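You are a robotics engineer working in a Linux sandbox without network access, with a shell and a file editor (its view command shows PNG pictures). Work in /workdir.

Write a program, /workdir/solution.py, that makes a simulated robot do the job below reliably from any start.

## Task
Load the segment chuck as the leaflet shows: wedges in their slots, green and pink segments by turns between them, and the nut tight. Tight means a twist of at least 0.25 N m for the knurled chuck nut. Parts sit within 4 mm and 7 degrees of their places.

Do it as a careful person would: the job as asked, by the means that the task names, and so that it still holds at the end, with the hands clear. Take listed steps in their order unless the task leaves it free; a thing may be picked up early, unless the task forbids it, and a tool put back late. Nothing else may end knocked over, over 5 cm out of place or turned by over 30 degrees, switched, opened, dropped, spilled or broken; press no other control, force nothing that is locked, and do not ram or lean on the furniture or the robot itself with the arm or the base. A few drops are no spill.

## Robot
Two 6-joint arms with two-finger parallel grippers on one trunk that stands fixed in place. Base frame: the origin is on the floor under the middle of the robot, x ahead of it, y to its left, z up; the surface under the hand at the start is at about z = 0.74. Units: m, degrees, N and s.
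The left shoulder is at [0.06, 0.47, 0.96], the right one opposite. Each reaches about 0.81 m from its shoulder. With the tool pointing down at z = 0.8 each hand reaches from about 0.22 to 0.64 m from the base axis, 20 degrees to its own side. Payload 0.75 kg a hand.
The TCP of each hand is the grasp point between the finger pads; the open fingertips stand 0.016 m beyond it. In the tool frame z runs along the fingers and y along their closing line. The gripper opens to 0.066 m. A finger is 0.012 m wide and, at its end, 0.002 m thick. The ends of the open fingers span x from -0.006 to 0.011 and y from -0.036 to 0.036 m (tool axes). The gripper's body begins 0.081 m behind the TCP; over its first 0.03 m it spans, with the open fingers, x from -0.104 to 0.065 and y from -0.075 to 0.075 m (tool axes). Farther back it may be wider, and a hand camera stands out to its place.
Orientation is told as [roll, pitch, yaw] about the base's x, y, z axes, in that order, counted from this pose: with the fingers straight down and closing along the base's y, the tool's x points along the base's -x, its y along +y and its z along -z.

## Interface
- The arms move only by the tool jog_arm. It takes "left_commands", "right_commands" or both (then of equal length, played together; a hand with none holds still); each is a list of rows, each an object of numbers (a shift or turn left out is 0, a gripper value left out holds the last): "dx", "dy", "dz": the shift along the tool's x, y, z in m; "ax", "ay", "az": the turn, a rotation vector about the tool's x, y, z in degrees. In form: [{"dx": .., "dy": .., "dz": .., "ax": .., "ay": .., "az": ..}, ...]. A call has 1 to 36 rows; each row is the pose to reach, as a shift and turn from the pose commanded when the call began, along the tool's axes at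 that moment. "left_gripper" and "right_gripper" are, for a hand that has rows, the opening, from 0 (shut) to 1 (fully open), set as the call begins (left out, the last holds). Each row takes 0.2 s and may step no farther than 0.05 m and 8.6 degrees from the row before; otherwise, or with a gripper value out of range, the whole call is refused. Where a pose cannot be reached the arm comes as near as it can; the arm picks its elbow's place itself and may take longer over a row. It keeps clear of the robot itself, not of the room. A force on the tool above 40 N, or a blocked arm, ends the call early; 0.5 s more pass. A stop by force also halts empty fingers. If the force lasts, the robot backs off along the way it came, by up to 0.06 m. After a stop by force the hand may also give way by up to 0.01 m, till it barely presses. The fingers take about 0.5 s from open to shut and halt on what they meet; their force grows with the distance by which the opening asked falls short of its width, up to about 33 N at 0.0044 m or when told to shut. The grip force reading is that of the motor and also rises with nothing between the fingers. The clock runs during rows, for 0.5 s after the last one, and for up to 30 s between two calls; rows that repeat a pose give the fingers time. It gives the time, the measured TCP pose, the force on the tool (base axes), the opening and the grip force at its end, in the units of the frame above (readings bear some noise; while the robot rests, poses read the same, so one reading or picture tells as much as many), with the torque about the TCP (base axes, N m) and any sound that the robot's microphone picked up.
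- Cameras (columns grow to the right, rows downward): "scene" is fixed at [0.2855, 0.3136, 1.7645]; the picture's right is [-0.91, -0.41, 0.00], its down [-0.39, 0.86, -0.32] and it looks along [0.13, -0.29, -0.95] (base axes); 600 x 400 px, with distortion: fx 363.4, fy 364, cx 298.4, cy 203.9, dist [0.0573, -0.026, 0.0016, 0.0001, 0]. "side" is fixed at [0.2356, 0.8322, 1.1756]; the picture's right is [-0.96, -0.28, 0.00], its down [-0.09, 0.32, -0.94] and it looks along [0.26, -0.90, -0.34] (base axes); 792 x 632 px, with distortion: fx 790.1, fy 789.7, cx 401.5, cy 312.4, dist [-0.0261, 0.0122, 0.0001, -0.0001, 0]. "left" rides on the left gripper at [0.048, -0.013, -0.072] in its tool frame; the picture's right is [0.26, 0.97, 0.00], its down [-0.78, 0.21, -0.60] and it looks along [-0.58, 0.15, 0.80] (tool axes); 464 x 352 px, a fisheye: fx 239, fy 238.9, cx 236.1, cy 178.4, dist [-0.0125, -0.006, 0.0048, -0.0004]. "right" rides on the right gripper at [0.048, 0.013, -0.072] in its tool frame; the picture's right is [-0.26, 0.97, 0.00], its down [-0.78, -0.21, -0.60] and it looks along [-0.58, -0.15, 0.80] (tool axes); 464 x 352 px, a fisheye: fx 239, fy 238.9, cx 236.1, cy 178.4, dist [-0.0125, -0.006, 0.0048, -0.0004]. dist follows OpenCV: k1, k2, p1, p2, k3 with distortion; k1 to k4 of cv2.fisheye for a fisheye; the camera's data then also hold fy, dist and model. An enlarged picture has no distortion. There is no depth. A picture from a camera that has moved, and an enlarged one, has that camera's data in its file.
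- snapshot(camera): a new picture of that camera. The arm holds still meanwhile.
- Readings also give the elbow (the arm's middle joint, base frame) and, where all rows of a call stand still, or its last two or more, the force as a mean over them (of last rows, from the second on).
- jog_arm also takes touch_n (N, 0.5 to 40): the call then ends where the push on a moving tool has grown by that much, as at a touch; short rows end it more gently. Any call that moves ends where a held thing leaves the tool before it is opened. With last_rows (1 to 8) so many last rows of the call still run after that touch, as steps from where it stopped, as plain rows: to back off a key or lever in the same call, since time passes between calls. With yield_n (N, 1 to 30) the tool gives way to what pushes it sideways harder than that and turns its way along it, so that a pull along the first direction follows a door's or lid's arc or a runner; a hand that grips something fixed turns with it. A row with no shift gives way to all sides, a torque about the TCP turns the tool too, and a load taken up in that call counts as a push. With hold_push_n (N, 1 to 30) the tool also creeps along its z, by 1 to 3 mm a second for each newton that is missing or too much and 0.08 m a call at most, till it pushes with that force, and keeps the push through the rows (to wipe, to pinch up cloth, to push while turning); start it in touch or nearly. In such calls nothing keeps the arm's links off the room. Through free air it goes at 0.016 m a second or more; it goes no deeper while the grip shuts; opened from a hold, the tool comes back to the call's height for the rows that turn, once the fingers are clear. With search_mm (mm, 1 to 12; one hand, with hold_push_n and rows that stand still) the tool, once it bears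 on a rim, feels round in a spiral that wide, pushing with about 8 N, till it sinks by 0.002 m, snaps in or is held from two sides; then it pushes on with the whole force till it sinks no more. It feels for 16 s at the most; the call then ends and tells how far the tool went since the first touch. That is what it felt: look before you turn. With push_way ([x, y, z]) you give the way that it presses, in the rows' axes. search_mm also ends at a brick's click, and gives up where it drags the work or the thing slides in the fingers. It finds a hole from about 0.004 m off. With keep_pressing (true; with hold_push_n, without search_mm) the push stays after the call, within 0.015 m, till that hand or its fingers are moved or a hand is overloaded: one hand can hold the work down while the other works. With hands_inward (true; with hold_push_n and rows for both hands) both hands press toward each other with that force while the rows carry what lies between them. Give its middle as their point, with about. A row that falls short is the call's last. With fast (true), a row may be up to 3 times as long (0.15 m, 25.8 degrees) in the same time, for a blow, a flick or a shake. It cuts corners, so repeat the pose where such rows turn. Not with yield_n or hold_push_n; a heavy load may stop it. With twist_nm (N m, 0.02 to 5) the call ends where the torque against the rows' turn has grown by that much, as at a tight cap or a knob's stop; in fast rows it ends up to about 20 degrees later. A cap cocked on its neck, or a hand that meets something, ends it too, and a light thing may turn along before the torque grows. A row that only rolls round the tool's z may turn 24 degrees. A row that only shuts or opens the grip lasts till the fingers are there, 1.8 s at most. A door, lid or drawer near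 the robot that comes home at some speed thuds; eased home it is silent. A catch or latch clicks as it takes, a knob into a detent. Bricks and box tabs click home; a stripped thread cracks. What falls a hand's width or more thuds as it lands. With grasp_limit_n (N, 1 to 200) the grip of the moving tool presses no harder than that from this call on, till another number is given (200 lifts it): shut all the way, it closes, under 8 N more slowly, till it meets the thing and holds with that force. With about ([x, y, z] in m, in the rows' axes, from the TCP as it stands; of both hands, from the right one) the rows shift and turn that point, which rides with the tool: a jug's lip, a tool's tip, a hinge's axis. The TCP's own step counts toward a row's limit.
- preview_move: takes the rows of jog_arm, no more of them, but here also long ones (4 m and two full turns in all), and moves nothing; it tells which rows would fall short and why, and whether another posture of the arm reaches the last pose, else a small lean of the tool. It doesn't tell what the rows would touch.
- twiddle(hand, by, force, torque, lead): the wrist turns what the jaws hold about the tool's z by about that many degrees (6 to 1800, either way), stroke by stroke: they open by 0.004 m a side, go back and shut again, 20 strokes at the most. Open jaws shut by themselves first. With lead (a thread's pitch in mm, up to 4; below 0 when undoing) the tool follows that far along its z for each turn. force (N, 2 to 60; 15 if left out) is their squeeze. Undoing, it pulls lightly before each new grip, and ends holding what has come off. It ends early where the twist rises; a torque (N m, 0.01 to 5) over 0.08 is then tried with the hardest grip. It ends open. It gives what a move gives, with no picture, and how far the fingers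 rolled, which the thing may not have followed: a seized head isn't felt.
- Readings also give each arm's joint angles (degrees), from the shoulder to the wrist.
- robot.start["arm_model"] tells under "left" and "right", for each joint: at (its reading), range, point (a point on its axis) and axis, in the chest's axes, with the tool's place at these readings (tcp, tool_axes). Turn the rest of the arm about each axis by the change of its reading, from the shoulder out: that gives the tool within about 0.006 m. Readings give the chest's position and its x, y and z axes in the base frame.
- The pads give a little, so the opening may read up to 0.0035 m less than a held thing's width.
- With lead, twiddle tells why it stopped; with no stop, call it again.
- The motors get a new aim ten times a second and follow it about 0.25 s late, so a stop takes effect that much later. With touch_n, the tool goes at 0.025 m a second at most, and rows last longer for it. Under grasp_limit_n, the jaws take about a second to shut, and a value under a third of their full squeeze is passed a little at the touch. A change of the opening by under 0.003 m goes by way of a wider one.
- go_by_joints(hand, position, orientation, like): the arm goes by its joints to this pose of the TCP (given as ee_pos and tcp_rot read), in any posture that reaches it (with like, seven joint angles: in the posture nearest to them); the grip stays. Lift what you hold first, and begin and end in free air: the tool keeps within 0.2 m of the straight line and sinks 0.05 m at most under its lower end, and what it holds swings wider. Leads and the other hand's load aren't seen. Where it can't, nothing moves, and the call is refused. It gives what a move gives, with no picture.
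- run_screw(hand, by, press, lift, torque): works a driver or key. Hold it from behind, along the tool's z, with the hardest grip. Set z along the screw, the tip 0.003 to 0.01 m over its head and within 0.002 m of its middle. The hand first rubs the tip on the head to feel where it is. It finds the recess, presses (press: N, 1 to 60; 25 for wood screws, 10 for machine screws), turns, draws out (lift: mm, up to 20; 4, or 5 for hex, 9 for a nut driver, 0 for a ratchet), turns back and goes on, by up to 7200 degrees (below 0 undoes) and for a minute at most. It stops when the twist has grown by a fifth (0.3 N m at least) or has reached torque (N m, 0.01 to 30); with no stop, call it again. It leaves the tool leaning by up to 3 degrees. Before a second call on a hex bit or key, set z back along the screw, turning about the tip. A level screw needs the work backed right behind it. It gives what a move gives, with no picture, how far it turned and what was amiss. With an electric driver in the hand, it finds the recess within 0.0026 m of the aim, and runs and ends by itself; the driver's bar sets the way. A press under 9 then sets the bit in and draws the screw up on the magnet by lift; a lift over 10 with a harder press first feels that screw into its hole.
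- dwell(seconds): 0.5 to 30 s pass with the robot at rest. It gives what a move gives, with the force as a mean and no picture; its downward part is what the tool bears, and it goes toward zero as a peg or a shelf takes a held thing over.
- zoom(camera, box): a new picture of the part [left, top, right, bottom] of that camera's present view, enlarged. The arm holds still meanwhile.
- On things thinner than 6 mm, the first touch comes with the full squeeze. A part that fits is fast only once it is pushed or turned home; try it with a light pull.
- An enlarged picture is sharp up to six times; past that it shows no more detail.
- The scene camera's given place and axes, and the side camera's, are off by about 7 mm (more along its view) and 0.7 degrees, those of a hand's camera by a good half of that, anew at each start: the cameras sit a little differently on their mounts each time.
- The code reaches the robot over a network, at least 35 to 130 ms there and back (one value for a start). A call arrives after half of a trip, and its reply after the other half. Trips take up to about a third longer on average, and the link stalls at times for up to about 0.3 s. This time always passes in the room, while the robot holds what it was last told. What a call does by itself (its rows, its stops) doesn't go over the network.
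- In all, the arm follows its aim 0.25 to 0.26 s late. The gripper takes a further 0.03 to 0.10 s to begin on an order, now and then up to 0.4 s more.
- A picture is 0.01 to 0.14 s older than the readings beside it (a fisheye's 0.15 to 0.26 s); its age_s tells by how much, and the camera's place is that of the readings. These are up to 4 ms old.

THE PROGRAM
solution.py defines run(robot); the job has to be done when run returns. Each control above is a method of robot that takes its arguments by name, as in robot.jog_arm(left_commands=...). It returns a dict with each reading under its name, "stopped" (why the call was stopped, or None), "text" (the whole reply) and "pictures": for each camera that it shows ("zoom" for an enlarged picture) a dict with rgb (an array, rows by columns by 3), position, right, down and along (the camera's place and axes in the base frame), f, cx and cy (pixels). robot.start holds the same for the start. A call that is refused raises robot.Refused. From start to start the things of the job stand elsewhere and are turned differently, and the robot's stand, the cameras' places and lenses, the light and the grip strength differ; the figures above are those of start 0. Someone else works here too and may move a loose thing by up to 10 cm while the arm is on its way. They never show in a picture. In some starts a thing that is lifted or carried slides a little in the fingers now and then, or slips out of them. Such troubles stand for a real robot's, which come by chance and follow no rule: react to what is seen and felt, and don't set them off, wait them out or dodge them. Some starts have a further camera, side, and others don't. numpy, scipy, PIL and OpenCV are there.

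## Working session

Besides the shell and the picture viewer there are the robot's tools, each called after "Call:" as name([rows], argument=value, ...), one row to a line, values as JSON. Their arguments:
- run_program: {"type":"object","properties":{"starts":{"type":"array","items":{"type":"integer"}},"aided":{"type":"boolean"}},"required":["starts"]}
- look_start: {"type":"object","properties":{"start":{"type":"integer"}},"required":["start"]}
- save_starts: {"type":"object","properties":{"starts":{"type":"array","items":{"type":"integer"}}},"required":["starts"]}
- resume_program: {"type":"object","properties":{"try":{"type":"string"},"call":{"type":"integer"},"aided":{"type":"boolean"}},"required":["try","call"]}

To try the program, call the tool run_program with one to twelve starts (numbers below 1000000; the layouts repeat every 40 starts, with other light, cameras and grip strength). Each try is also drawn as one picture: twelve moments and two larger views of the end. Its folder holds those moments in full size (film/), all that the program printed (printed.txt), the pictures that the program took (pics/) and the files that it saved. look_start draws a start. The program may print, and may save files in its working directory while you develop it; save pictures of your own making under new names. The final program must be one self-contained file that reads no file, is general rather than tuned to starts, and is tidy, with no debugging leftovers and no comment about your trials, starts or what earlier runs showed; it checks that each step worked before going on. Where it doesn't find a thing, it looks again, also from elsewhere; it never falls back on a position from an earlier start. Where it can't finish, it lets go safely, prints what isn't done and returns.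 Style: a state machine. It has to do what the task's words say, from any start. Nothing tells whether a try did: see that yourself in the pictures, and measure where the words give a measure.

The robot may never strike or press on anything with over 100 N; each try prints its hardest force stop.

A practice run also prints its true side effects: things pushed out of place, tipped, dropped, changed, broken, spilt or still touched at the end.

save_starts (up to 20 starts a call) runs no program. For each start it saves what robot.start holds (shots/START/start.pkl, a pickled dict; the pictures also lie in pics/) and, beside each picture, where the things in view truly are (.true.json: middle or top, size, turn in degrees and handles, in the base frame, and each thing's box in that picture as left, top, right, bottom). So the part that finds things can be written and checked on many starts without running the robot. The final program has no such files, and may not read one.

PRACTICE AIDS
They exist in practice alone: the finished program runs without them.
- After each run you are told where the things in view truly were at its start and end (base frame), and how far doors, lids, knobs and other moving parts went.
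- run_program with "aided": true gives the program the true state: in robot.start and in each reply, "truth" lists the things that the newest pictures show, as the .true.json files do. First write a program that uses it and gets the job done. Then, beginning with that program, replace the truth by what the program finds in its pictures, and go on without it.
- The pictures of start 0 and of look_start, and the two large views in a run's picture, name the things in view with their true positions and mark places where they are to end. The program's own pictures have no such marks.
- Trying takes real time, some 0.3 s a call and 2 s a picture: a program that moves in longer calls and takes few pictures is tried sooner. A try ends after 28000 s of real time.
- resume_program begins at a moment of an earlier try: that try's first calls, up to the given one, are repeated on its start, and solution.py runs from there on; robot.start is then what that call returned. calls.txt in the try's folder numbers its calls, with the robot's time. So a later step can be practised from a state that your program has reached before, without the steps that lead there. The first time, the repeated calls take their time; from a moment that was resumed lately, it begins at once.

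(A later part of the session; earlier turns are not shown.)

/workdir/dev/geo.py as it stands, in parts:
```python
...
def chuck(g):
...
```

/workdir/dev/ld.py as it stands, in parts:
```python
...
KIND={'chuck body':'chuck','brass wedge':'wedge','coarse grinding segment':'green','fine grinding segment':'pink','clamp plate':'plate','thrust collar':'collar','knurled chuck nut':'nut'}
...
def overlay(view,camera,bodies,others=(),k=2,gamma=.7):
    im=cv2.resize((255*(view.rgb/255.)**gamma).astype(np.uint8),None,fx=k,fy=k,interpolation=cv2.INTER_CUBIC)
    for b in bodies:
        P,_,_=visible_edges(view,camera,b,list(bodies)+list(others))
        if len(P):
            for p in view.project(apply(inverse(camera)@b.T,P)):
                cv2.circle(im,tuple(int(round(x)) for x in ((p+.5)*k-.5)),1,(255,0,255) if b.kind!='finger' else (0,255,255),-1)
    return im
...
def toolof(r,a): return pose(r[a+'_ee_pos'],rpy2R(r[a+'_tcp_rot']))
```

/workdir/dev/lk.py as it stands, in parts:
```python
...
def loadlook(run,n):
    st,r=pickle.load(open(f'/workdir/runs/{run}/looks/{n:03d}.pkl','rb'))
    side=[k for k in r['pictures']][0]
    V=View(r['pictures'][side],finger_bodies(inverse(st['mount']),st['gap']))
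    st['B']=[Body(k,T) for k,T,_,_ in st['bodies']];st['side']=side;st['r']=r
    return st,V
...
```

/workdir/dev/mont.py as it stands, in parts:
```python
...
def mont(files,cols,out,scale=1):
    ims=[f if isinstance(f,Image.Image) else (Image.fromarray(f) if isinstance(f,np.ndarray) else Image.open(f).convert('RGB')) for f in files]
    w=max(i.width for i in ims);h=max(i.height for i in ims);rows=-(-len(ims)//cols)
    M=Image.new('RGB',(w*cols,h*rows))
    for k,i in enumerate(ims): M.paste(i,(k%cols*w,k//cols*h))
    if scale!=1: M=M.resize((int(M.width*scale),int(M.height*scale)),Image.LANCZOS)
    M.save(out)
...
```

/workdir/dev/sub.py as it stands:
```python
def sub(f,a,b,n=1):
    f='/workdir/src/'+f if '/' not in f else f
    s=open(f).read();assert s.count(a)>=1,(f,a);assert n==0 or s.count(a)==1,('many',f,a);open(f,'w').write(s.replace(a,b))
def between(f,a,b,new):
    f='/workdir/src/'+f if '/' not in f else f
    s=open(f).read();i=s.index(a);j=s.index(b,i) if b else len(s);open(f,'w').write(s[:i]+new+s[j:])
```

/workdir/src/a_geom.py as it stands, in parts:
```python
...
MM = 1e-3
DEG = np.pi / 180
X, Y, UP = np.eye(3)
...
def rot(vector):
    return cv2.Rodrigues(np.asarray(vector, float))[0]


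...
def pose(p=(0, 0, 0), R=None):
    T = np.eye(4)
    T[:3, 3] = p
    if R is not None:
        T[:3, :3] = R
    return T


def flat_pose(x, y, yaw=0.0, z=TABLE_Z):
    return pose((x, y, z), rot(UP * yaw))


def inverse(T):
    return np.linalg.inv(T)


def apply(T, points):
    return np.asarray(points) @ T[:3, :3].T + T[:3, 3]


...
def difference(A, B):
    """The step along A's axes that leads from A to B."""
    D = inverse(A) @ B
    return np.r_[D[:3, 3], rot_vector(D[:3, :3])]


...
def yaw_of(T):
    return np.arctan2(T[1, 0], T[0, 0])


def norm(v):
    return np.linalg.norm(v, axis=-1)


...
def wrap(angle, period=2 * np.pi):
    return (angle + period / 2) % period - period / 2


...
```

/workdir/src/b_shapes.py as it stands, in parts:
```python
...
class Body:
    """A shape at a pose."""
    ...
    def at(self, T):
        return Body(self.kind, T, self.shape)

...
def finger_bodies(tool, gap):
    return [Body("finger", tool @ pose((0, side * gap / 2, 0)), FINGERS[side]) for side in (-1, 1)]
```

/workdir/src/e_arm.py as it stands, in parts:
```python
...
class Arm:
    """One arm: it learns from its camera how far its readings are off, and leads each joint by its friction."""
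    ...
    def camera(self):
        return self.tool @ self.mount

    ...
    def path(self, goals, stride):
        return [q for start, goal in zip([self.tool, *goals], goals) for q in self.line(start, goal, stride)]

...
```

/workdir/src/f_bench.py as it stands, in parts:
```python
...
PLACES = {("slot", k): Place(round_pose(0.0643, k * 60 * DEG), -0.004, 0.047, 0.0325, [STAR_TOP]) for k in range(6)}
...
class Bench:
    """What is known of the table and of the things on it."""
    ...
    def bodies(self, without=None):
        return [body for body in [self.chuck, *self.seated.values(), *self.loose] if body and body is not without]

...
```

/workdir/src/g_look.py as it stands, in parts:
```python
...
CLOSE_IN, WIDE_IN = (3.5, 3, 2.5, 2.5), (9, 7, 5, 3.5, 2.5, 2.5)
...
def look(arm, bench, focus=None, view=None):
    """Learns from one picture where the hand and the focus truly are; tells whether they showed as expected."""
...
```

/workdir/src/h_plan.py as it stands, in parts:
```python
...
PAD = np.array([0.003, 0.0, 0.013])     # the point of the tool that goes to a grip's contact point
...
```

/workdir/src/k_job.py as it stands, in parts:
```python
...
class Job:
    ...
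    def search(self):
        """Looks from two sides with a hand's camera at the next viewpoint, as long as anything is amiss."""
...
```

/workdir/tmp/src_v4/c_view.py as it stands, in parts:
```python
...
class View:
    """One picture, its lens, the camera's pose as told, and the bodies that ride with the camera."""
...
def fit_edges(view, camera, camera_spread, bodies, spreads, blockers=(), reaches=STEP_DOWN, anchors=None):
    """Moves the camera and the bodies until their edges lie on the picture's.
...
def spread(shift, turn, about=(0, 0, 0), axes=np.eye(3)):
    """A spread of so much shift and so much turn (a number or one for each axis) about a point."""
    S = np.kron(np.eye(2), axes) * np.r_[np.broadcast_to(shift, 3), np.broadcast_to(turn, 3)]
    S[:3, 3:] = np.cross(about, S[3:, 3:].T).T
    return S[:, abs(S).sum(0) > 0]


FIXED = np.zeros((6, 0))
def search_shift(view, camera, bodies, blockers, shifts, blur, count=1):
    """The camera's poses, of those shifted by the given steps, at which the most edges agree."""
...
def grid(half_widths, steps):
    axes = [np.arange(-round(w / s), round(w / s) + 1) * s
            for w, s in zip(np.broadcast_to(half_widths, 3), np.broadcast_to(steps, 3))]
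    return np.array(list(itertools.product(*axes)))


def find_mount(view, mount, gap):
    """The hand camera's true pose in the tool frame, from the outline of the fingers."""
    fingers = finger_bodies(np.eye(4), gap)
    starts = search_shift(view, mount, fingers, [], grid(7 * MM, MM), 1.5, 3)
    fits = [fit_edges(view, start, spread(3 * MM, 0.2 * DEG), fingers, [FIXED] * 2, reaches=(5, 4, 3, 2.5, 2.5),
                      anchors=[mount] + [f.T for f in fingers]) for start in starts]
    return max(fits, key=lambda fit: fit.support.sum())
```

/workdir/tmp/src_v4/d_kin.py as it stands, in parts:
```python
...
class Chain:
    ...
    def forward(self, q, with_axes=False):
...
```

```bash
cd /workdir && sed -n '104,143p' runs/017_start138/out.txt | cut -c1-215 | sed 's/ dq \[[^]]*\] eq \[[^]]*\]//'; cat dev/mont.py
```

```text
== seat t=171.4 c106 
    mv c108 37r to [321.5  -8.5  98.2] err [ 0.9 -2.2 -2.6] F [-3.0, -5.3, -2.1] g 21.1 foot 64.3
  look 24 c109 r load 0.83 [  8.   -1.1 -16.8  -2.9  -8.7   3. ] SLID cam [-2.2  6.1  3.8 -0.5 -0.5 -0.5] ch0.82/267 we0.83/112 pl0.84/122 0.4s
    mv c110 6r to [321.9  -0.8  97.2] err [-0.6  1.1 -0.3] F [-3.1, -6.7, -2.3] g 21.1 foot 46.7
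  look 25 c111 r load 0.78 [-0.1  0.2 -0.  -0.  -0.   0.1] cam [ 1.3  1.5  0.7  0.3 -0.4 -0.6] ch0.87/299 we0.73/120 pl0.52/58 0.2s
    mv c112 7r to [319.8   2.8  84.1] err [1.8 1.6 1.1] F [0.4, -0.4, -1.3] g 21.1 foot 33.6
  look 26 c113 r load 0.79 [ 0.  0. -0. -0. -0.  0.] cam [-0.4  0.5  0.1  0.2  0.  -0.1] ch0.83/257 we0.79/118 pl0.61/40 0.2s
    mv c114 2r to [319.1   2.8  83.6] err [1.2 1.4 0.5] F [3.2, 7.4, -4.5] g 21.1 foot 33.1
    mv c115 2r to [318.6   1.4  83.4] err [ 0.6 -0.   0.4] F [3.6, 6.4, -4.5] g 21.1 foot 32.8
    mv c116 1r to [318.    1.   82.4] err [ 0.1 -0.4 -0.3] F [2.4, 4.3, -2.6] g 21.1 foot 31.8
    mv c117 4r to [317.6   0.3  73.9] err [-0.3 -1.   0.5] F [0.5, -2.3, -1.3] g 21.1 foot 23.3
    mv c118 4r to [318.3   1.   64.3] err [0.5 0.9 1.4] F [0.6, 0.5, -1.2] g 21.1 foot 13.7
  home True [-0.4  0.4 -2.6  0.1 -0.1 -0.1]
    mv c120 7r to [318.5   0.3 101.4] err [0.2 0.6 2.1] F [-0.2, -0.3, -1.9] g 29.7
  look 27 c121 r  cam [ 0.2  1.   0.6 -0.1 -0.1 -0.1] ch0.83/341 we0.77/116 we0.49/57 pl0.93/37 0.2s
  seated ('slot', 5) [-0.1  0.5 -0.3  0.8 -1.   0.4]
  truth in chuck we(r64 a-59 z16 t0) we(r62 a-124 z15 t34) we(r65 a-0 z16 t0)
== plan t=193.8 c121 
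== take t=193.8 c121 ('left', 'wedge', array([ 0.32, -0.01]), None, 'lean', 7, 'w', np.float64(0.022), 'cost', np.float64(14.5))
    mv c123 39r to [ 227.6 -628.5  241.2] err [-0.9  5.5 -7.9] F [-1.6, 1.9, -1.9] g 29.7
    mv c124 22r to [326.   -7.  144.4] err [ 4.7 -2.1  8.8] F [-2.6, 5.2, 0.9] g 40.1
  look 28 c125 l  cam [-2.6  0.1 -1.7  0.2  0.   0.1] ch0.81/609 we0.84/86 we0.71/32 pl0.96/73 we0.68/83 0.2s
    mv c126 7r to [319.3  -3.9  78.4] err [-0.3 -1.5  2.8] F [-0.3, 0.1, 1.7] g 40.1
  look 29 c127 l  cam [-0.7 -1.7  0.2 -0.2 -0.1  0. ] ch0.77/424 we0.88/27 we0.77/45 pi0.97/30 we0.50/76 0.2s
    mv c128 3r to [316.5  -0.4  71.2] err [-0.7  0.6 -3.1] F [2.5, -5.2, -1.8] g 40.1
    mv c129 6r to [317.8  -0.4  53.1] err [0.7 0.6 3.3] F [-0.1, 2.5, 3.6] g 40.1
    mv c130 3r to [318.6   0.   50. ] err [1.5 1.1 1.8] F [-0.7, 5.8, 4.7] g 40.7
    mv c131 2r to [318.5   0.1  50. ] err [1.4 1.2 0.1] F [-1.9, 6.1, 3.1] g 40.3
    mv c132 2r to [318.4   0.3  50.1] err [1.3 1.4 0.2] F [-0.8, 3.5, -1.1] g 40.5
    mv c134 6r to [320.5   2.   66.4] err [-0.3  0.2 -5.9] F [1.2, -1.4, -4.9] g 29.6 foot 30.7
== set_down t=222.0 c134 
    mv c135 15r to [419.7 150.3  98. ] err [-3.8 -3.2  2.3] F [3.9, -3.2, -4.3] g 29.6 foot 62.4
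  look 30 c136 l load 0.47 [-10.3  -3.4  -1.5  -3.1   6.4   1.9] SLID cam [-0.  -2.9 -0.7  0.2 -0.1  0.4] ch0.89/127 pl0.94/72 gr0.97/35 pi0.79/122 0.4s
    mv c137 8r to [417.7 156.   50. ] err [-0.1 -0.2 -0.2] F [-2.6, 1.7, -0.7] g 29.6 foot 12.0
  look 31 c138 l load 0.55 [ 5.3 -3.2 20.1  1.8  4.2  2.6] SLID cam [ 0.1 -1.2 -0.3 -0.3 -0.1  0.1] ch0.80/33 pl0.90/62 pi0.84/70 0.3s
    mv c139 6r to [420.5 150.   26.1] err [ 0.1  1.  -1.9] F [-3.5, 3.0, -2.4] g 29.6 foot 8.3
    mv c140 5r to [423.  148.3  22.8] err [ 2.9 -0.7  9. ] F [-1.6, 1.7, 11.4] g 29.5 foot 5.0
    mv c142 7r to [424.5 146.2  64.6] err [ 1.  -2.   1.6] F [0.5, -0.1, -3.2] g 45.7
  look 32 c143 l  NOFIT 0.2s
Trouble: the wedge does not show as it should.
import sys,numpy as np
from PIL import Image
def mont(files,cols,out,scale=1):
    ims=[f if isinstance(f,Image.Image) else (Image.fromarray(f) if isinstance(f,np.ndarray) else Image.open(f).convert('RGB')) for f in files]
    w=max(i.width for i in ims);h=max(i.height for i in ims);rows=-(-len(ims)//cols)
    M=Image.new('RGB',(w*cols,h*rows))
    for k,i in enumerate(ims): M.paste(i,(k%cols*w,k//cols*h))
    if scale!=1: M=M.resize((int(M.width*scale),int(M.height*scale)),Image.LANCZOS)
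    M.save(out)
if __name__=='__main__':
    mont(sys.argv[3:],int(sys.argv[1]),'/workdir/tmp/m.png',float(sys.argv[2]))
```

```bash
cd /workdir && python3 dev/mont.py 3 0.8 runs/017_start138/looks/0{23,24,26,27,28,29}.jpg
```

```text
(no output)
```

View /workdir/tmp/m.png

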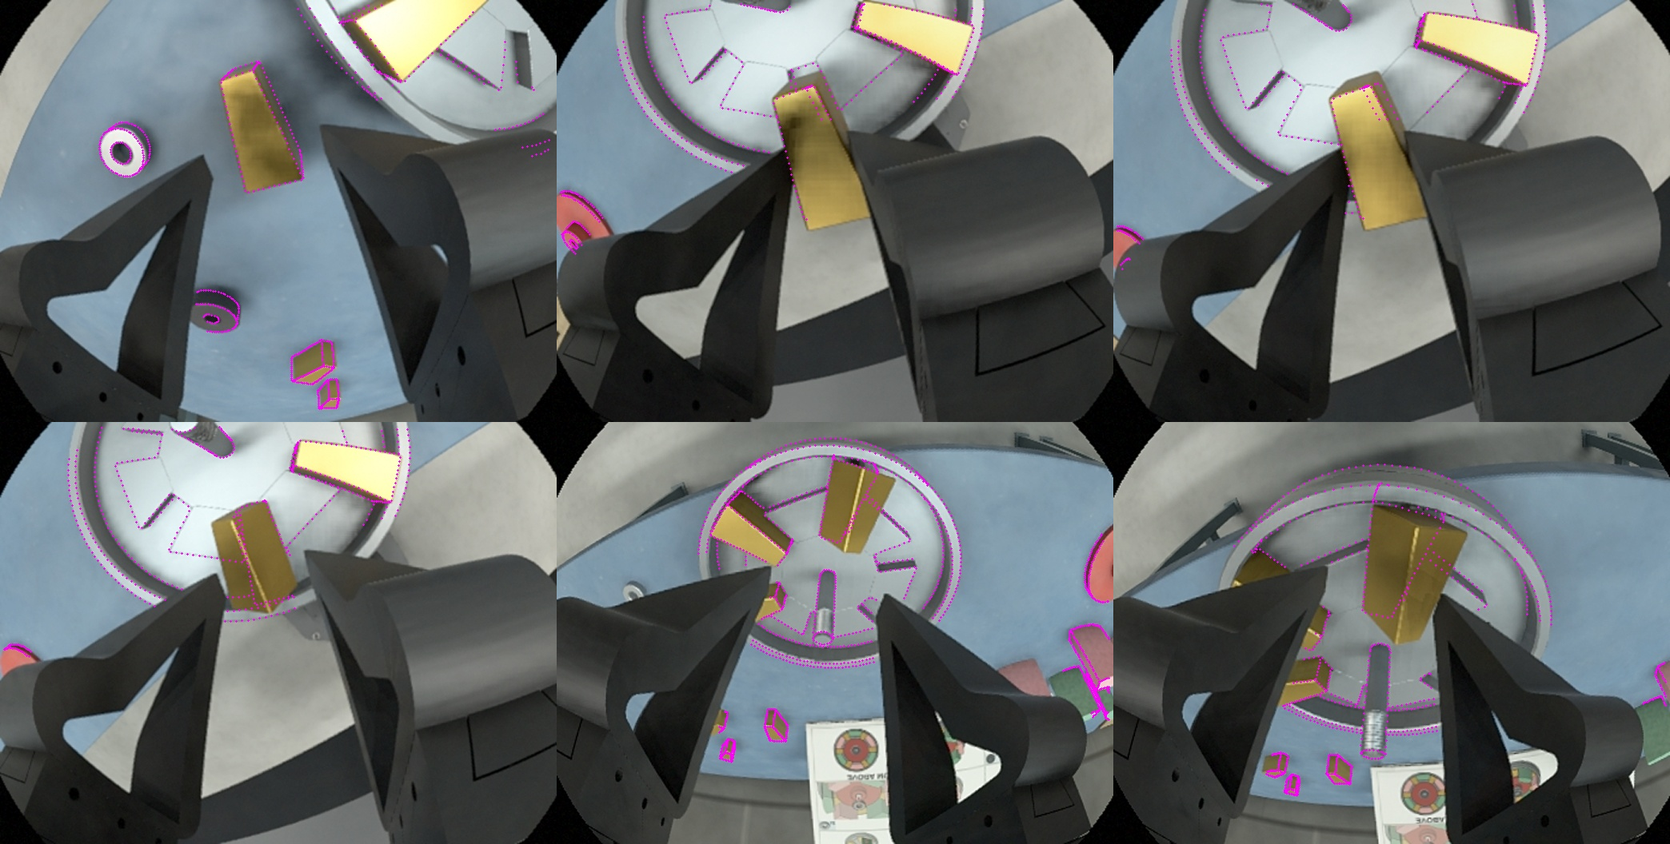

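```bash
cd /workdir && cat dev/lk.py; python3 - <<'EOF'
import pickle
b,r=pickle.load(open('runs/017_start138/looks/024.pkl','rb'))
T=r['truth'];T=T['things'] if isinstance(T,dict) else T
for t in T[:3]: print(t)
EOF
grep -h "  home" runs/01[67]*/out.txt | python3 -c "
import sys,re,numpy as np
z=[float(re.findall(r'-?\d+\.\d*',l)[2]) for l in sys.stdin if 'True' in l];print(len(z),np.histogram(z,np.arange(-6,5.1,.5)))"
grep -h "load 0\.[0-9]* .*SLID" runs/017*/out.txt | sed 's/cam.*//' | awk '{print $6}' | sort | uniq -c | tr '\n' ';'; echo; grep -h "load 0\." runs/017*/out.txt | grep -v SLID | awk '{print $6}' | sort | uniq -c | tr -s ' ' | tr '\n' ';'
```

```text
from ld import *
def loadlook(run,n):
    st,r=pickle.load(open(f'/workdir/runs/{run}/looks/{n:03d}.pkl','rb'))
    side=[k for k in r['pictures']][0]
    V=View(r['pictures'][side],finger_bodies(inverse(st['mount']),st['gap']))
    st['B']=[Body(k,T) for k,T,_,_ in st['bodies']];st['side']=side;st['r']=r
    return st,V
U=np.r_[[1e3]*3,[57.3]*3]
{'name': 'chuck body', 'centre': [0.377, -0.016, 0.787], 'size': [0.2, 0.2, 0.094], 'yaw': -81.0, 'tilt': 0, 'foot_top_z': [0.74, 0.834]}
{'name': 'brass wedge', 'centre': [0.632, -0.154, 0.755], 'size': [0.051, 0.027, 0.03], 'yaw': -5.0, 'tilt': 0, 'foot_top_z': [0.74, 0.77]}
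{'name': 'coarse grinding segment', 'centre': [0.618, 0.188, 0.782], 'size': [0.026, 0.064, 0.085], 'yaw': 179.0, 'tilt': 0, 'foot_top_z': [0.74, 0.825]}
290 (array([ 0,  0,  0,  0,  0,  1,  2,  3,  2, 10,  9, 14, 38, 50, 53, 59, 32,
       12,  2,  2,  1,  0]), array([-6. , -5.5, -5. , -4.5, -4. , -3.5, -3. , -2.5, -2. , -1.5, -1. ,
       -0.5,  0. ,  0.5,  1. ,  1.5,  2. ,  2.5,  3. ,  3.5,  4. ,  4.5,
        5. ]))
      1 0.47;      1 0.55;      1 0.71;      2 0.72;      2 0.73;      3 0.75;      6 0.76;      6 0.77;      1 0.78;      3 0.79;      5 0.80;      2 0.81;      3 0.82;      2 0.83;      9 0.84;      4 0.85;      1 0.86;      2 0.87;      1 0.88;      4 0.89;      3 0.90;      1 0.91;      1 0.92;      2 0.93;
 1 0.70; 1 0.71; 4 0.72; 4 0.73; 7 0.74; 15 0.75; 18 0.76; 27 0.77; 26 0.78; 36 0.79; 26 0.80; 40 0.81; 30 0.82; 33 0.83; 40 0.84; 42 0.85; 33 0.86; 24 0.87; 29 0.88; 46 0.89; 42 0.90; 39 0.91; 27 0.92; 19 0.93; 9 0.94; 3 0.95; 2 0.97;
```

```bash
cd /workdir && cat > dev/tload.py <<'EOF'
from lk import *
import re,time
class FA:
    def __init__(s,st): 
        s.mount=st['mount'];s.camera=st['cam'];s.gap=st['gap'];s.load=st['load'] and Body(*st['load']);s.hold=s.load and s.load.T;s.glimpse=None;s.room=st['room'];s.fit=None
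    def camera_spread(s): return s.room
    def learn(s,f): s.fit=f;s.camera=f.camera
    @property
    def tool(s): return s.camera@inverse(s.mount)
def mk(run,n):
    st,V=loadlook(run,n);a=FA(st);b=Bench();f=None
    for i,(B,(k,T,lo,fo)) in enumerate(zip(st['B'],st['bodies'])):
        if k=='chuck': b.chuck=B
        elif lo: b.loose.append(B)
        else: b.seated[min(PLACES,key=lambda p:norm((b.chuck.T@PLACES[p].pose-T)[:3,3]))]=B
        if fo: f=B
    return st,V,a,b,f
def things(st):
    T=st['r']['truth'];return T['things'] if isinstance(T,dict) else T
def err(st,b,body):
    T=things(st);c=[t for t in T if t['name']=='chuck body'][0]
    C=flat_pose(*c['centre'][:2],0);C[:3,:3]=rot(UP*(yaw_of(b.chuck.T)+wrap(c['yaw']*DEG-yaw_of(b.chuck.T),60*DEG)))
    p=apply(C@inverse(b.chuck.T),body.middle)
    t=min((t for t in T if KIND[t['name']]==body.kind),key=lambda t:norm(p-t['centre']))
    return (p-t['centre'])/MM,np.arccos(np.clip(body.T[2,2],-1,1))/DEG,t['tilt']
def cases(pat,test):
    for run in sorted(glob.glob('/workdir/runs/'+pat)):
        for l in open(run+'/out.txt'):
            m=re.match(r'  look (\d+) ',l)
            if m and test(l): yield os.path.basename(run),int(m[1]),l
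if __name__=='__main__':
    part=int(sys.argv[1]);sel=dict(slid=lambda l:'SLID' in l or re.search(r'load 0\.([0-6]|7[0-4])',l),all=lambda l:'load' in l)[sys.argv[2]]
    for i,(run,n,l) in enumerate(cases('01[67]*',sel)):
        if i%2!=part: continue
        try: st,V,a,b,f=mk(run,n)
        except Exception as e: continue
        T0=a.load.T;t0=time.time();s=[];ml=measure_load
        def measure_load(*x): s.append(ml(*x));return s[0]
        ok=look(a,b,f,V);measure_load=ml
        try: e,t,tt=err(st,b,a.load.at(a.tool@a.load.T))
        except Exception: continue
        print(run[:3],run[9:],n,a.load.kind,ok,f'{s[0]:.2f}',(difference(T0,a.load.T)*U).round(0),'err',e.round(0),f'{norm(e):.1f} tilt {t:.0f}/{tt}',f'{time.time()-t0:.1f}s','BAD' if abs(e[2])>2.5 or norm(e)>3.5 and f is b.chuck or abs(t-tt)>4 else '',flush=True)
EOF
cd dev; export OMP_NUM_THREADS=1; (python3 tload.py 0 slid > ../tmp/tl0.txt 2>&1 &); python3 tload.py 1 slid > ../tmp/tl1.txt 2>&1; sleep 8; cat ../tmp/tl[01].txt | wc -l; cat ../tmp/tl[01].txt | grep "BAD\|False\|Error" | sort | tr -s ' '
```

```text
10
 print(run[:3],run[9:],n,a.load.kind,ok,f'{s[0]:.2f}',(difference(T0,a.load.T)*U).round(0),'err',e.round(0),f'{norm(e):.1f} tilt {t:.0f}/{tt}',f'{time.time()-t0:.1f}s','BAD' if abs(e[2])>2.5 or norm(e)>3.5 and f is b.chuck or abs(t-tt)>4 else '',flush=True)
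 print(run[:3],run[9:],n,a.load.kind,ok,f'{s[0]:.2f}',(difference(T0,a.load.T)*U).round(0),'err',e.round(0),f'{norm(e):.1f} tilt {t:.0f}/{tt}',f'{time.time()-t0:.1f}s','BAD' if abs(e[2])>2.5 or norm(e)>3.5 and f is b.chuck or abs(t-tt)>4 else '',flush=True)
IndexError: list index out of range
IndexError: list index out of range
```

```bash
cd /workdir/dev && sed -i "s/^        T0=a.load.T;t0=time.time();s=\[\];ml=measure_load/        T0=a.load.T;t0=time.time();s=[];import ld;ml=ld.measure_load/; s/^        def measure_load(\*x)/        def ml2(*x)/; s/^        ok=look(a,b,f,V);measure_load=ml/        ld.measure_load=ml2;ok=look(a,b,f,V);ld.measure_load=ml/" tload.py;  export OMP_NUM_THREADS=1; (python3 tload.py 0 slid > ../tmp/tl0.txt 2>&1 &); python3 tload.py 1 slid > ../tmp/tl1.txt 2>&1; sleep 8; cat ../tmp/tl[01].txt | wc -l; cat ../tmp/tl[01].txt | grep "BAD\|False\|Error" | sort | tr -s ' '
```

```text
199
016 101 105 plate True 0.74 [ 0. -0. 0. -0. 0. -0.] err [1. 1. 3.] 3.0 tilt 0/1 0.2s BAD
016 101 112 plate False 0.73 [ 0. 0. -0. 0. -0. 0.] err [1. 1. 1.] 2.5 tilt 1/1 0.0s 
016 101 113 plate False 0.73 [-0. -0. 0. -0. -0. 0.] err [1. 1. 2.] 2.1 tilt 0/0 0.0s 
016 101 127 plate False 0.73 [-0. -0. 0. 0. 0. 0.] err [ 3. -0. 2.] 3.4 tilt 0/0 0.0s 
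016 101 64 green True 0.74 [ 1. -1. -16. 0. -1. -0.] err [0. 1. 4.] 4.0 tilt 1/1 0.5s BAD
016 101 66 green True 0.68 [ 1. -1. 0. -1. -1. 0.] err [-1. 1. 3.] 3.5 tilt 1/1 0.5s BAD
016 101 77 green True 0.84 [-2. -3. 1. -1. 1. -0.] err [-1. -2. 4.] 4.2 tilt 2/1 0.2s BAD
016 101 79 green True 0.71 [ 1. 1. -0. 1. -0. 0.] err [-2. -1. 3.] 3.5 tilt 1/2 0.2s BAD
016 101 84 pink True 0.85 [-2. 1. 4. 0. 1. 1.] err [0. 1. 4.] 3.9 tilt 1/1 0.3s BAD
016 106 110 pink True 0.85 [ 4. 2. 1. 0. -0. -1.] err [-9. 1. -1.] 9.4 tilt 1/17 0.2s BAD
016 106 57 wedge True 0.90 [ 0. -0. 0. -0. 0. -0.] err [-1. 1. -3.] 3.4 tilt 1/3 0.2s BAD
016 116 10 collar True 0.71 [ 2. -0. 3. -2. -5. 0.] err [0. 1. 3.] 3.5 tilt 5/1 0.3s BAD
016 116 121 collar True 0.72 [ 0. -0. 0. -0. -0. -0.] err [-0. 1. 3.] 3.0 tilt 1/0 0.4s BAD
016 116 127 nut True 0.67 [ 0. -1. 0. -0. -0. 0.] err [-0. -0. 4.] 4.3 tilt 1/1 0.6s BAD
016 116 128 nut True 0.71 [-0. 0. 0. -0. -0. -0.] err [-1. -0. 5.] 5.0 tilt 0/0 0.3s BAD
016 116 129 nut True 0.65 [ 0. 0. -0. -0. -0. 0.] err [0. 1. 4.] 4.2 tilt 0/0 0.6s BAD
016 116 67 green True 0.70 [-0. 31. 18. 24. -0. 1.] err [ 4. 14. 14.] 20.5 tilt 25/2 0.5s BAD
016 116 68 green True 0.74 [ 1. -4. -3. -2. -0. -1.] err [ 5. 15. 6.] 16.5 tilt 2/24 0.2s BAD
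016 116 69 green True 0.75 [ 0. -3. -2. -1. -0. -0.] err [ 4. 13. 4.] 14.1 tilt 2/24 0.2s BAD
016 116 70 green True 0.72 [ 2. -1. 0. -1. -1. -1.] err [ 6. 12. 5.] 14.2 tilt 1/23 0.2s BAD
016 116 71 green True 0.88 [ -3. -27. -0. -19. 2. 0.] err [-0. -0. 3.] 2.8 tilt 19/22 0.4s BAD
016 119 104 nut True 0.74 [0. 0. 0. 0. 0. 0.] err [-1. 0. 4.] 4.5 tilt 1/1 0.4s BAD
016 119 105 nut True 0.74 [-0. -0. 0. 0. -0. -0.] err [-1. 1. 5.] 4.7 tilt 1/1 0.3s BAD
016 80 122 nut True 0.74 [ 0. -1. 1. 0. -1. 0.] err [-2. 0. 3.] 3.6 tilt 1/1 0.3s BAD
016 80 123 nut True 0.73 [ 0. 0. 0. 0. -0. 0.] err [-2. 0. 3.] 3.6 tilt 1/0 0.4s BAD
016 80 124 nut True 0.72 [ 0. 0. 0. 0. -0. 0.] err [-1. -0. 3.] 3.6 tilt 0/1 0.3s BAD
016 80 90 pink True 0.90 [ 2. 1. 0. 1. -2. 0.] err [-0. 3. 2.] 3.7 tilt 1/2 0.3s BAD
016 82 108 nut True 0.70 [ 0. 0. 1. -0. 0. -0.] err [-0. -0. 4.] 3.7 tilt 1/1 0.6s BAD
016 82 109 nut True 0.69 [-0. -0. 0. -0. 0. 0.] err [0. 0. 4.] 4.1 tilt 0/1 0.6s BAD
016 82 110 nut True 0.70 [ 0. -0. 0. -0. 0. 0.] err [0. 0. 3.] 3.3 tilt 1/1 0.4s BAD
016 83 39 wedge True 0.78 [ 1. -1. -1. -2. -0. 0.] err [-0. 1. 3.] 3.3 tilt 2/4 0.1s BAD
016 83 92 green True 0.48 [ 0. -5. 2. -0. -2. 4.] err [4. 5. 3.] 7.1 tilt 2/1 0.3s BAD
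016 83 93 green True 0.47 [ 3. -6. -7. -5. -3. 1.] err [ 6. 7. -4.] 10.1 tilt 6/1 0.3s BAD
016 89 100 nut True 0.72 [-0. 0. 0. 1. -0. 0.] err [-1. 0. 5.] 5.1 tilt 1/1 0.4s BAD
016 89 98 nut True 0.71 [ 1. -0. 0. 0. 0. 0.] err [-1. -1. 3.] 3.7 tilt 2/2 0.4s BAD
016 90 88 pink True 0.90 [-3. -1. 0. -1. 2. -0.] err [-1. 0. 3.] 2.7 tilt 2/2 0.3s BAD
016 97 136 nut True 0.74 [ 0. -0. -0. 0. -0. 0.] err [-0. -0. 4.] 4.4 tilt 1/1 0.4s BAD
016 97 75 green True 0.87 [ 2. 1. -4. -1. -1. 0.] err [-1. -1. 3.] 2.7 tilt 1/2 0.3s BAD
016 97 80 green True 0.82 [-2. -3. 1. -1. 1. -0.] err [-3. -1. 2.] 3.7 tilt 2/1 0.2s BAD
016 98 124 collar True 0.72 [-0. 2. -2. 7. 3. 0.] err [-2. -0. -1.] 2.5 tilt 8/1 0.3s BAD
016 98 125 collar True 0.77 [ 0. 0. -1. 0. -0. 0.] err [-1. -0. -3.] 3.0 tilt 0/8 0.3s BAD
016 98 126 collar True 0.80 [ 0. -0. -0. 0. -0. -0.] err [-1. 0. -3.] 3.2 tilt 0/9 0.3s BAD
016 98 130 nut True 0.74 [-1. 1. -0. -0. -0. -0.] err [-1. -0. 5.] 4.6 tilt 2/0 0.3s BAD
016 98 60 wedge True 0.82 [-0. 0. 1. -0. 0. 1.] err [-1. 3. -3.] 4.4 tilt 1/13 0.1s BAD
016 98 61 wedge True 0.84 [ 0. -0. 0. -0. -0. -0.] err [-0. 3. -2.] 4.2 tilt 1/9 0.1s BAD
017 123 107 pink True 0.84 [-1. -0. 1. -1. -0. -2.] err [-1. 1. 4.] 4.1 tilt 1/0 0.2s BAD
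017 123 108 pink True 0.85 [ 1. 1. -1. 1. 0. 3.] err [0. 2. 3.] 3.1 tilt 1/1 0.2s BAD
017 123 110 pink True 0.84 [-1. 0. 1. -0. -0. -2.] err [-1. 1. 3.] 3.2 tilt 0/0 0.2s BAD
017 128 11 wedge True 0.76 [-2. 3. 2. 5. 3. 1.] err [2. 1. 3.] 4.0 tilt 5/1 0.1s BAD
017 128 12 wedge True 0.84 [ 1. -1. -1. -1. -0. 0.] err [0. 1. 3.] 2.7 tilt 1/6 0.2s BAD
017 128 54 green True 0.85 [ 1. 1. -4. -2. -0. 1.] err [-1. 1. 4.] 3.9 tilt 2/3 0.2s BAD
017 131 112 nut True 0.73 [-0. 1. 0. -0. 0. 0.] err [-1. 0. 4.] 4.4 tilt 1/0 0.3s BAD
017 131 113 nut True 0.72 [-0. -0. 0. -0. -0. 0.] err [-1. 1. 5.] 5.0 tilt 0/1 0.3s BAD
017 131 114 nut True 0.72 [-0. 0. 0. -0. -0. 0.] err [-1. 0. 4.] 4.2 tilt 1/1 0.4s BAD
017 138 103 wedge True 0.81 [ 0. 1. 0. 0. -0. -2.] err [-2. 3. -6.] 6.8 tilt 1/11 0.1s BAD
017 138 113 wedge True 0.80 [ 22. -2. -13. -4. -25. 6.] err [ 6. 13. -11.] 18.1 tilt 25/4 0.3s BAD
017 138 114 wedge False 0.78 [-1. -0. 0. 0. -0. 1.] err [ 7. 7. -16.] 18.5 tilt 1/25 0.0s BAD
017 138 24 wedge True 0.83 [ 8. -1. -17. -3. -9. 3.] err [ -4. 9. -16.] 18.3 tilt 9/1 0.3s BAD
017 138 30 wedge True 0.47 [-10. -3. -2. -3. 6. 2.] err [ 2. -3. -10.] 10.7 tilt 7/88 0.4s BAD
017 138 31 wedge True 0.55 [ 5. -3. 20. 2. 4. 3.] err [-3. 4. 10.] 10.8 tilt 5/90 0.3s BAD
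017 138 42 wedge True 0.81 [-10. -2. -10. -1. 8. -2.] err [ 5. -4. -9.] 10.8 tilt 8/2 0.4s BAD
017 138 43 wedge True 0.89 [ 6. -1. 1. -3. -3. -1.] err [-0. -2. -9.] 9.3 tilt 4/9 0.1s BAD
017 138 93 wedge True 0.90 [ 0. 0. 0. 0. 0. -1.] err [ 6. 4. -1.] 7.1 tilt 1/7 0.1s BAD
017 142 131 pink True 0.84 [-1. -2. 0. -2. 1. -0.] err [-1. -1. 3.] 2.9 tilt 1/180 0.3s BAD
017 142 147 collar True 0.71 [ 1. 1. -1. 4. -4. -0.] err [-2. -1. 0.] 2.1 tilt 5/0 0.6s BAD
017 142 154 nut True 0.74 [-0. -0. -0. -0. -0. 0.] err [-2. -1. 4.] 4.4 tilt 0/1 0.4s BAD
017 142 29 wedge True 0.73 [ 0. -1. -0. -1. -0. -0.] err [-2. -0. 3.] 3.6 tilt 1/4 0.2s BAD
017 142 30 wedge True 0.74 [-0. 0. 0. 0. 0. 0.] err [-1. 0. 3.] 3.4 tilt 1/3 0.2s BAD
017 146 123 nut True 0.73 [-0. -0. 0. -0. -1. -0.] err [-0. -0. 5.] 5.5 tilt 2/1 0.4s BAD
017 146 124 nut True 0.71 [ 0. 0. -0. 0. -0. 0.] err [0. 0. 6.] 5.9 tilt 1/1 0.4s BAD
017 149 140 nut True 0.74 [ 0. -0. -0. 0. 0. 0.] err [-1. -0. 4.] 4.3 tilt 2/1 0.4s BAD
017 149 56 wedge False 0.77 [-3. -0. 2. -0. 12. 0.] err [-1. -0. 2.] 2.5 tilt 12/11 0.0s 
017 149 70 green True 0.87 [-1. 4. 1. 1. 0. 1.] err [-1. 3. 4.] 5.5 tilt 1/1 0.2s BAD
017 149 74 green True 0.82 [-0. 3. 1. 2. 0. 0.] err [-2. 3. 2.] 4.3 tilt 2/0 0.2s BAD
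017 154 114 pink True 0.80 [-3. 1. 0. 1. 2. 0.] err [ 2. -0. 3.] 3.3 tilt 2/0 0.2s BAD
017 154 118 pink True 0.72 [-2. 1. -0. 1. 1. 1.] err [3. 0. 2.] 3.8 tilt 2/3 0.2s BAD
017 154 119 pink True 0.80 [ 5. -1. 0. -1. -4. -1.] err [ 2. -0. 3.] 3.5 tilt 3/4 0.2s BAD
017 156 123 plate True 0.77 [-0. 1. -0. 3. 0. -0.] err [-0. 1. 3.] 2.7 tilt 2/2 0.2s BAD
017 156 79 green True 0.82 [10. 0. 1. 0. -6. -0.] err [-1. 0. 4.] 3.8 tilt 7/7 0.2s BAD
017 159 133 nut True 0.74 [ 0. -0. 1. 1. -0. -0.] err [0. 0. 4.] 4.5 tilt 1/1 0.4s BAD
017 159 135 nut True 0.72 [ 0. -0. -0. 0. -0. -0.] err [-0. 0. 5.] 5.0 tilt 1/1 0.3s BAD
017 159 73 green True 0.86 [-3. -1. 0. -1. 2. -0.] err [-2. -1. 4.] 4.4 tilt 3/1 0.3s BAD
017 159 76 green True 0.90 [ 0. -2. -0. -2. -0. -0.] err [ 0. -1. 3.] 3.0 tilt 2/2 0.3s BAD
017 159 80 green True 0.77 [ 1. 2. 1. 2. -1. -0.] err [2. 1. 3.] 4.0 tilt 2/2 0.3s BAD
```

```bash
cd /workdir/dev && cat > /tmp/v.py <<'EOF'
import sys;sys.path.insert(0,'/workdir/dev')
from tload import *
ims=[]
for run,n in [('017_start138',24),('017_start138',42),('017_start138',113),('016_start116',67)]:
    st,V,a,b,f=mk(run,n);back=inverse(a.mount);last=a.hold;pad=apply(inverse(last),PAD)
    others=[x.at(inverse(a.camera)@x.T) for x in b.bodies()]
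    fs=[fit_edges(V,pose(),FIXED,[a.load.at(back@last)],[spread(1.5*MM,3*DEG,pad)],others,r) for r in (CLOSE_IN,WIDE_IN)]
    print([(f.support,f.counts,(difference(last,a.mount@f.bodies[0].T)*U).round(1)) for f in fs])
    best=max(fs,key=lambda f:f.support[0]);ims.append(overlay(V,pose(),best.bodies,k=3)[:800,350:1050])
mont(ims,4,'/workdir/tmp/m.png',.65)
EOF
python3 /tmp/v.py
```

```text
[(array([0.38]), array([71.]), array([-0.6,  0.2,  0.8, -0.2,  1.2,  0.7])), (array([0.55]), array([67.]), array([ 4.9,  0.5, -0.1,  1.6, -8.2,  0.7]))]
[(array([0.52]), array([79.]), array([ 1. ,  1.7,  0.3,  4. , -2.3, -2.6])), (array([0.53]), array([54.]), array([-0.7, -2.1, -1.4,  0.7,  2.4,  2.9]))]
[(array([0.34]), array([70.]), array([ 2.2, -1.3, -0.2, -2.6, -2.4, -3.9])), (array([0.49]), array([73.]), array([-2.2,  0.1,  0.5, -3.9, -0.8, -6.8]))]
[(array([0.67]), array([106.]), array([ 1.7,  0.2,  0.7, -0. , -1. , -0. ])), (array([0.69]), array([119.]), array([-0.6,  4.8,  0.5,  3.8,  0.5, -0.8]))]
```

View /workdir/tmp/m.png

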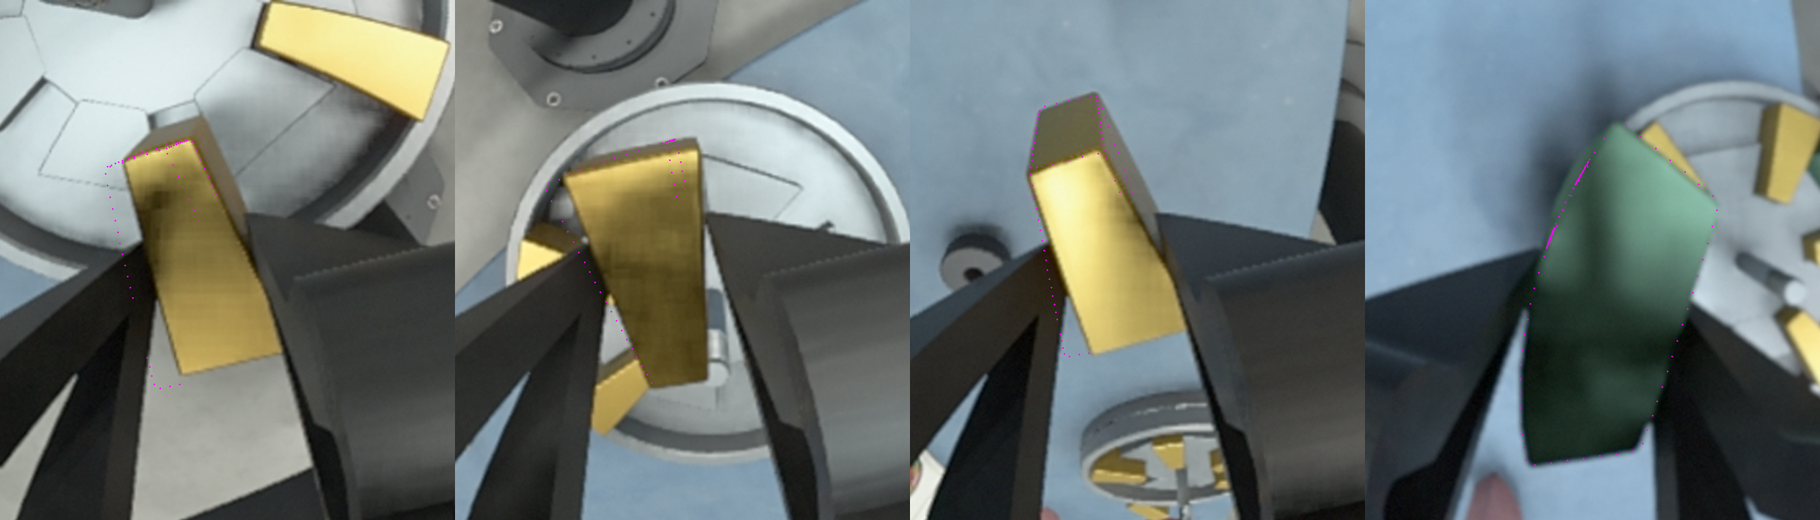

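```bash
cd /workdir/dev && cat > /tmp/v.py <<'EOF'
import sys;sys.path.insert(0,'/workdir/dev')
from tload import *
ims=[]
st0=pickle.load(open('/workdir/runs/017_start138/log.pkl','rb'))[0][2]
class R: start=st0
a=Arm(R,'right');V=View(st0['pictures']['right']);m0=inverse(a.chain.forward(a.q))@V.told
print((difference(m0,a.mount)*U).round(1))
ims.append(overlay(V,a.mount,finger_bodies(pose(),a.gap),k=2))
for run,n in [('017_start138',23),('017_start138',24)]:
    st,V,a,b,f=mk(run,n);V.riders=[]
    ims.append(overlay(V,a.mount,finger_bodies(pose(),a.gap),k=2))
    f=find_mount(V,m0,a.gap);print(f.support,(difference(m0,f.camera)*U).round(1))
mont(ims,3,'/workdir/tmp/m.png',.7)
for run in sorted(glob.glob('/workdir/runs/01[67]*')):
    st0=pickle.load(open(run+'/log.pkl','rb'))[0][2];R.start=st0;o=[]
    for s in('left','right'):
        a=Arm(R,s);V=View(st0['pictures'][s]);m0=inverse(a.chain.forward(a.q))@V.told;f=find_mount(V,m0,a.gap);o.append(f'{f.support} {(difference(m0,f.camera)*U)[:3].round(1)}')
    print(run[-8:],*o)
EOF
python3 /tmp/v.py
```

```text
[ 9.5  8.2 -3.8 -0.1  0.1 -0. ]
[0.98 0.98] [ 5.9  8.8  5.1 -0.1  0.1 -0.2]
[0.59 0.78] [ 5.7  7.   6.7 -0.   0.  -0. ]
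start101 [0.96 0.96] [0.3 2.8 1.4] [0.97 0.99] [-2.8  1.8  2.8]
start106 [0.97 0.99] [-2.2 -2.6 -7.7] [0.95 0.96] [ 2.1 -0.8  6.3]
start114 [0.96 0.99] [ 1.7 -1.   9.9] [0.98 0.98] [ 4.4  1.  -6.9]
start116 [0.92 0.92] [ 2.2 -1.3 -1.2] [0.98 0.95] [-4.7  1.8 -4. ]
start119 [0.96 0.97] [ 6.  -0.6 -2.7] [0.98 0.98] [-1.7 -1.   1.4]
_start80 [0.95 0.94] [2.4 3.9 7.8] [0.97 0.97] [-1.2  2.3 -4.3]
_start82 [0.97 0.96] [-1.6 -2.2 -4.2] [0.97 0.99] [ 2.6  2.2 -3.8]
_start83 [0.98 0.98] [ 2.1  2.1 -6. ] [0.99 0.98] [ 2.2  4.  -4.3]
_start89 [0.98 0.99] [3.3 1.1 5.3] [0.98 0.94] [-1.8 -0.5 -5.5]
_start90 [0.96 0.97] [-0.8 -3.5  3.1] [0.98 0.99] [ -2.1  -1.5 -11.7]
_start97 [0.95 0.94] [-0.6  3.5 -2.9] [0.99 0.99] [-2.6  3.6 -5.6]
_start98 [0.96 0.98] [ 2.4  1.6 -5.6] [0.98 0.96] [1.7 1.9 0.1]
start123 [0.96 0.97] [3.1 0.8 0. ] [0.97 0.98] [-1.4  4.2  2.5]
start128 [0.98 0.99] [-0.2 -2.7 -0.6] [0.99 0.98] [ 0.1  0.5 -8.8]
start131 [0.94 0.97] [-2.9  3.2 -8.5] [0.99 0.98] [-0.2  3.3 -2.2]
start138 [0.99 0.99] [6.5 0.5 0. ] [0.61 0.25] [ 9.5  8.2 -3.8]
start142 [0.96 0.99] [ 1.5 -2.1  1.1] [0.97 0.98] [-0.7  1.9  0.6]
start146 [0.98 0.99] [ 2.3 -0.4  5. ] [0.96 0.95] [-0.7  1.1  1.2]
start149 [0.97 0.99] [-1.7 -1.9 -7.8] [0.98 0.99] [-1.7  2.1  2.4]
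start154 [0.97 0.97] [-3.3  3.9  6.8] [0.96 0.97] [3.6 0.5 8.1]
start156 [0.98 0.99] [ 2.1  3.4 -0.8] [0.96 0.99] [2.  2.6 3.6]
start159 [0.98 0.97] [-5.4 -2.   2.3] [0.98 0.96] [ 2.2 -1.9 -4. ]
```

View /workdir/tmp/m.png

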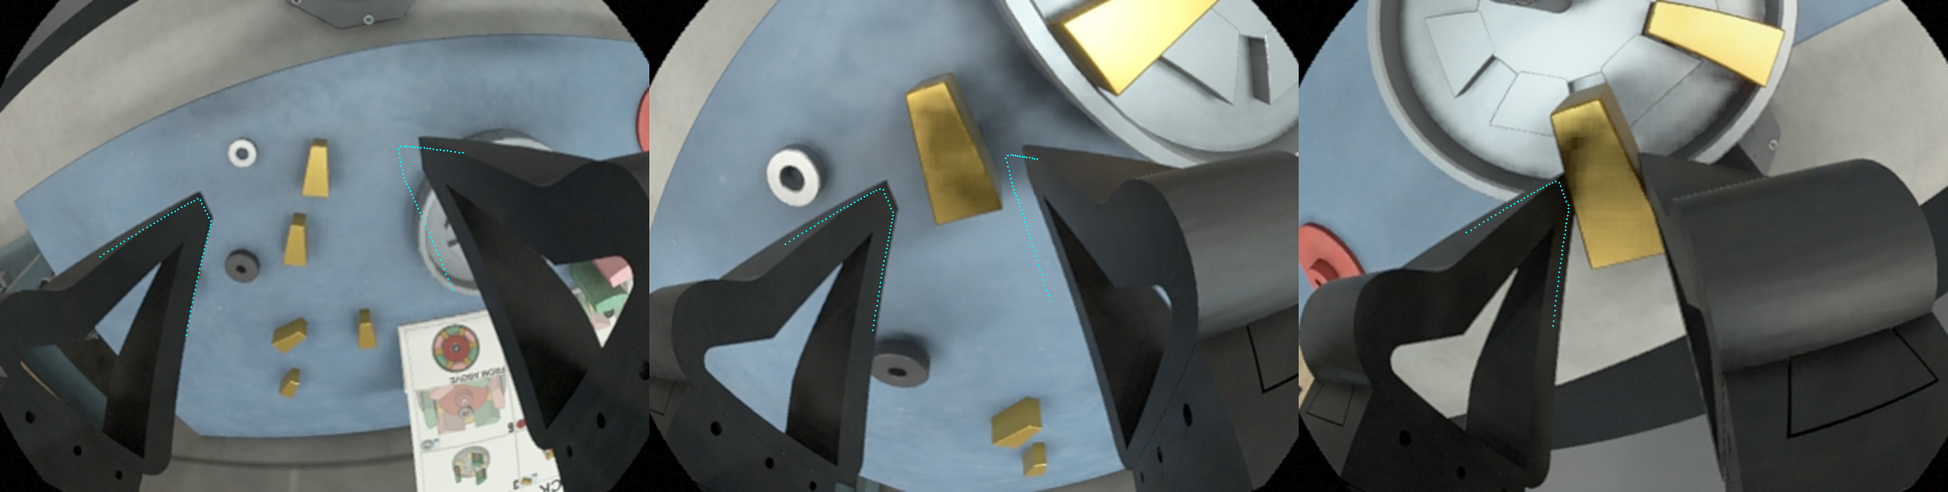

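```bash
cd /workdir && python3 - <<'EOF'
import sys;sys.path.insert(0,'dev')
from sub import *
sub('c_view.py','''    starts = search_shift(view, mount, fingers, [], grid(7 * MM, MM), 1.5, 3)
    fits = [fit_edges(view, start, spread(3 * MM, 0.2 * DEG), fingers, [FIXED] * 2, reaches=(5, 4, 3, 2.5, 2.5),
                      anchors=[mount] + [f.T for f in fingers]) for start in starts]
''','''    shifts = grid(np.array([13, 13, 22]) * MM, np.array([1, 1, 2]) * MM) @ mount[:3, :3].T
    room = spread((3 * MM, 3 * MM, 5 * MM), 0.2 * DEG)
    fits = [fit_edges(view, start, room, fingers, [FIXED] * 2, reaches=(5, 4, 3, 2.5, 2.5),
                      anchors=[mount] + [finger.T for finger in fingers])
            for start in search_shift(view, mount, fingers, [], shifts, 1.5, 5)]
''')
EOF
cat > /tmp/v.py <<'EOF'
import sys;sys.path.insert(0,'/workdir/dev')
from tload import *
class R: pass
S=[pickle.load(open(r+'/log.pkl','rb'))[0][2] for r in sorted(glob.glob('/workdir/runs/01[0-7]*')) if os.path.exists(r+'/log.pkl')]+[pickle.load(open(f'/workdir/shots/{n}/start.pkl','rb')) for n in range(40)]
D=[];Q=[];t0=time.time()
for st0 in S:
    if 'arm_model' not in st0 or 'left' not in st0.get('pictures',{}): continue
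    R.start=st0
    for s in('left','right'):
        V=View(st0['pictures'][s]);m0=inverse(toolof(st0,s))@V.told;f=find_mount(V,m0,st0[s+'_finger_gap']);D.append((difference(m0,f.camera)*U)[:3]);Q.append(f.support.min())
D=np.array(D);print(len(D),np.sort(Q)[:12],D.mean(0),D.std(0),abs(D).max(0),(time.time()-t0)/len(D))
EOF
python3 /tmp/v.py
```

```text
142 [0.91 0.92 0.93 0.93 0.93 0.93 0.93 0.93 0.94 0.94 0.94 0.94] [ 0.29  0.53 -0.28] [2.34 2.31 4.63] [ 6.55  8.63 11.78] 0.3471917468057552
```

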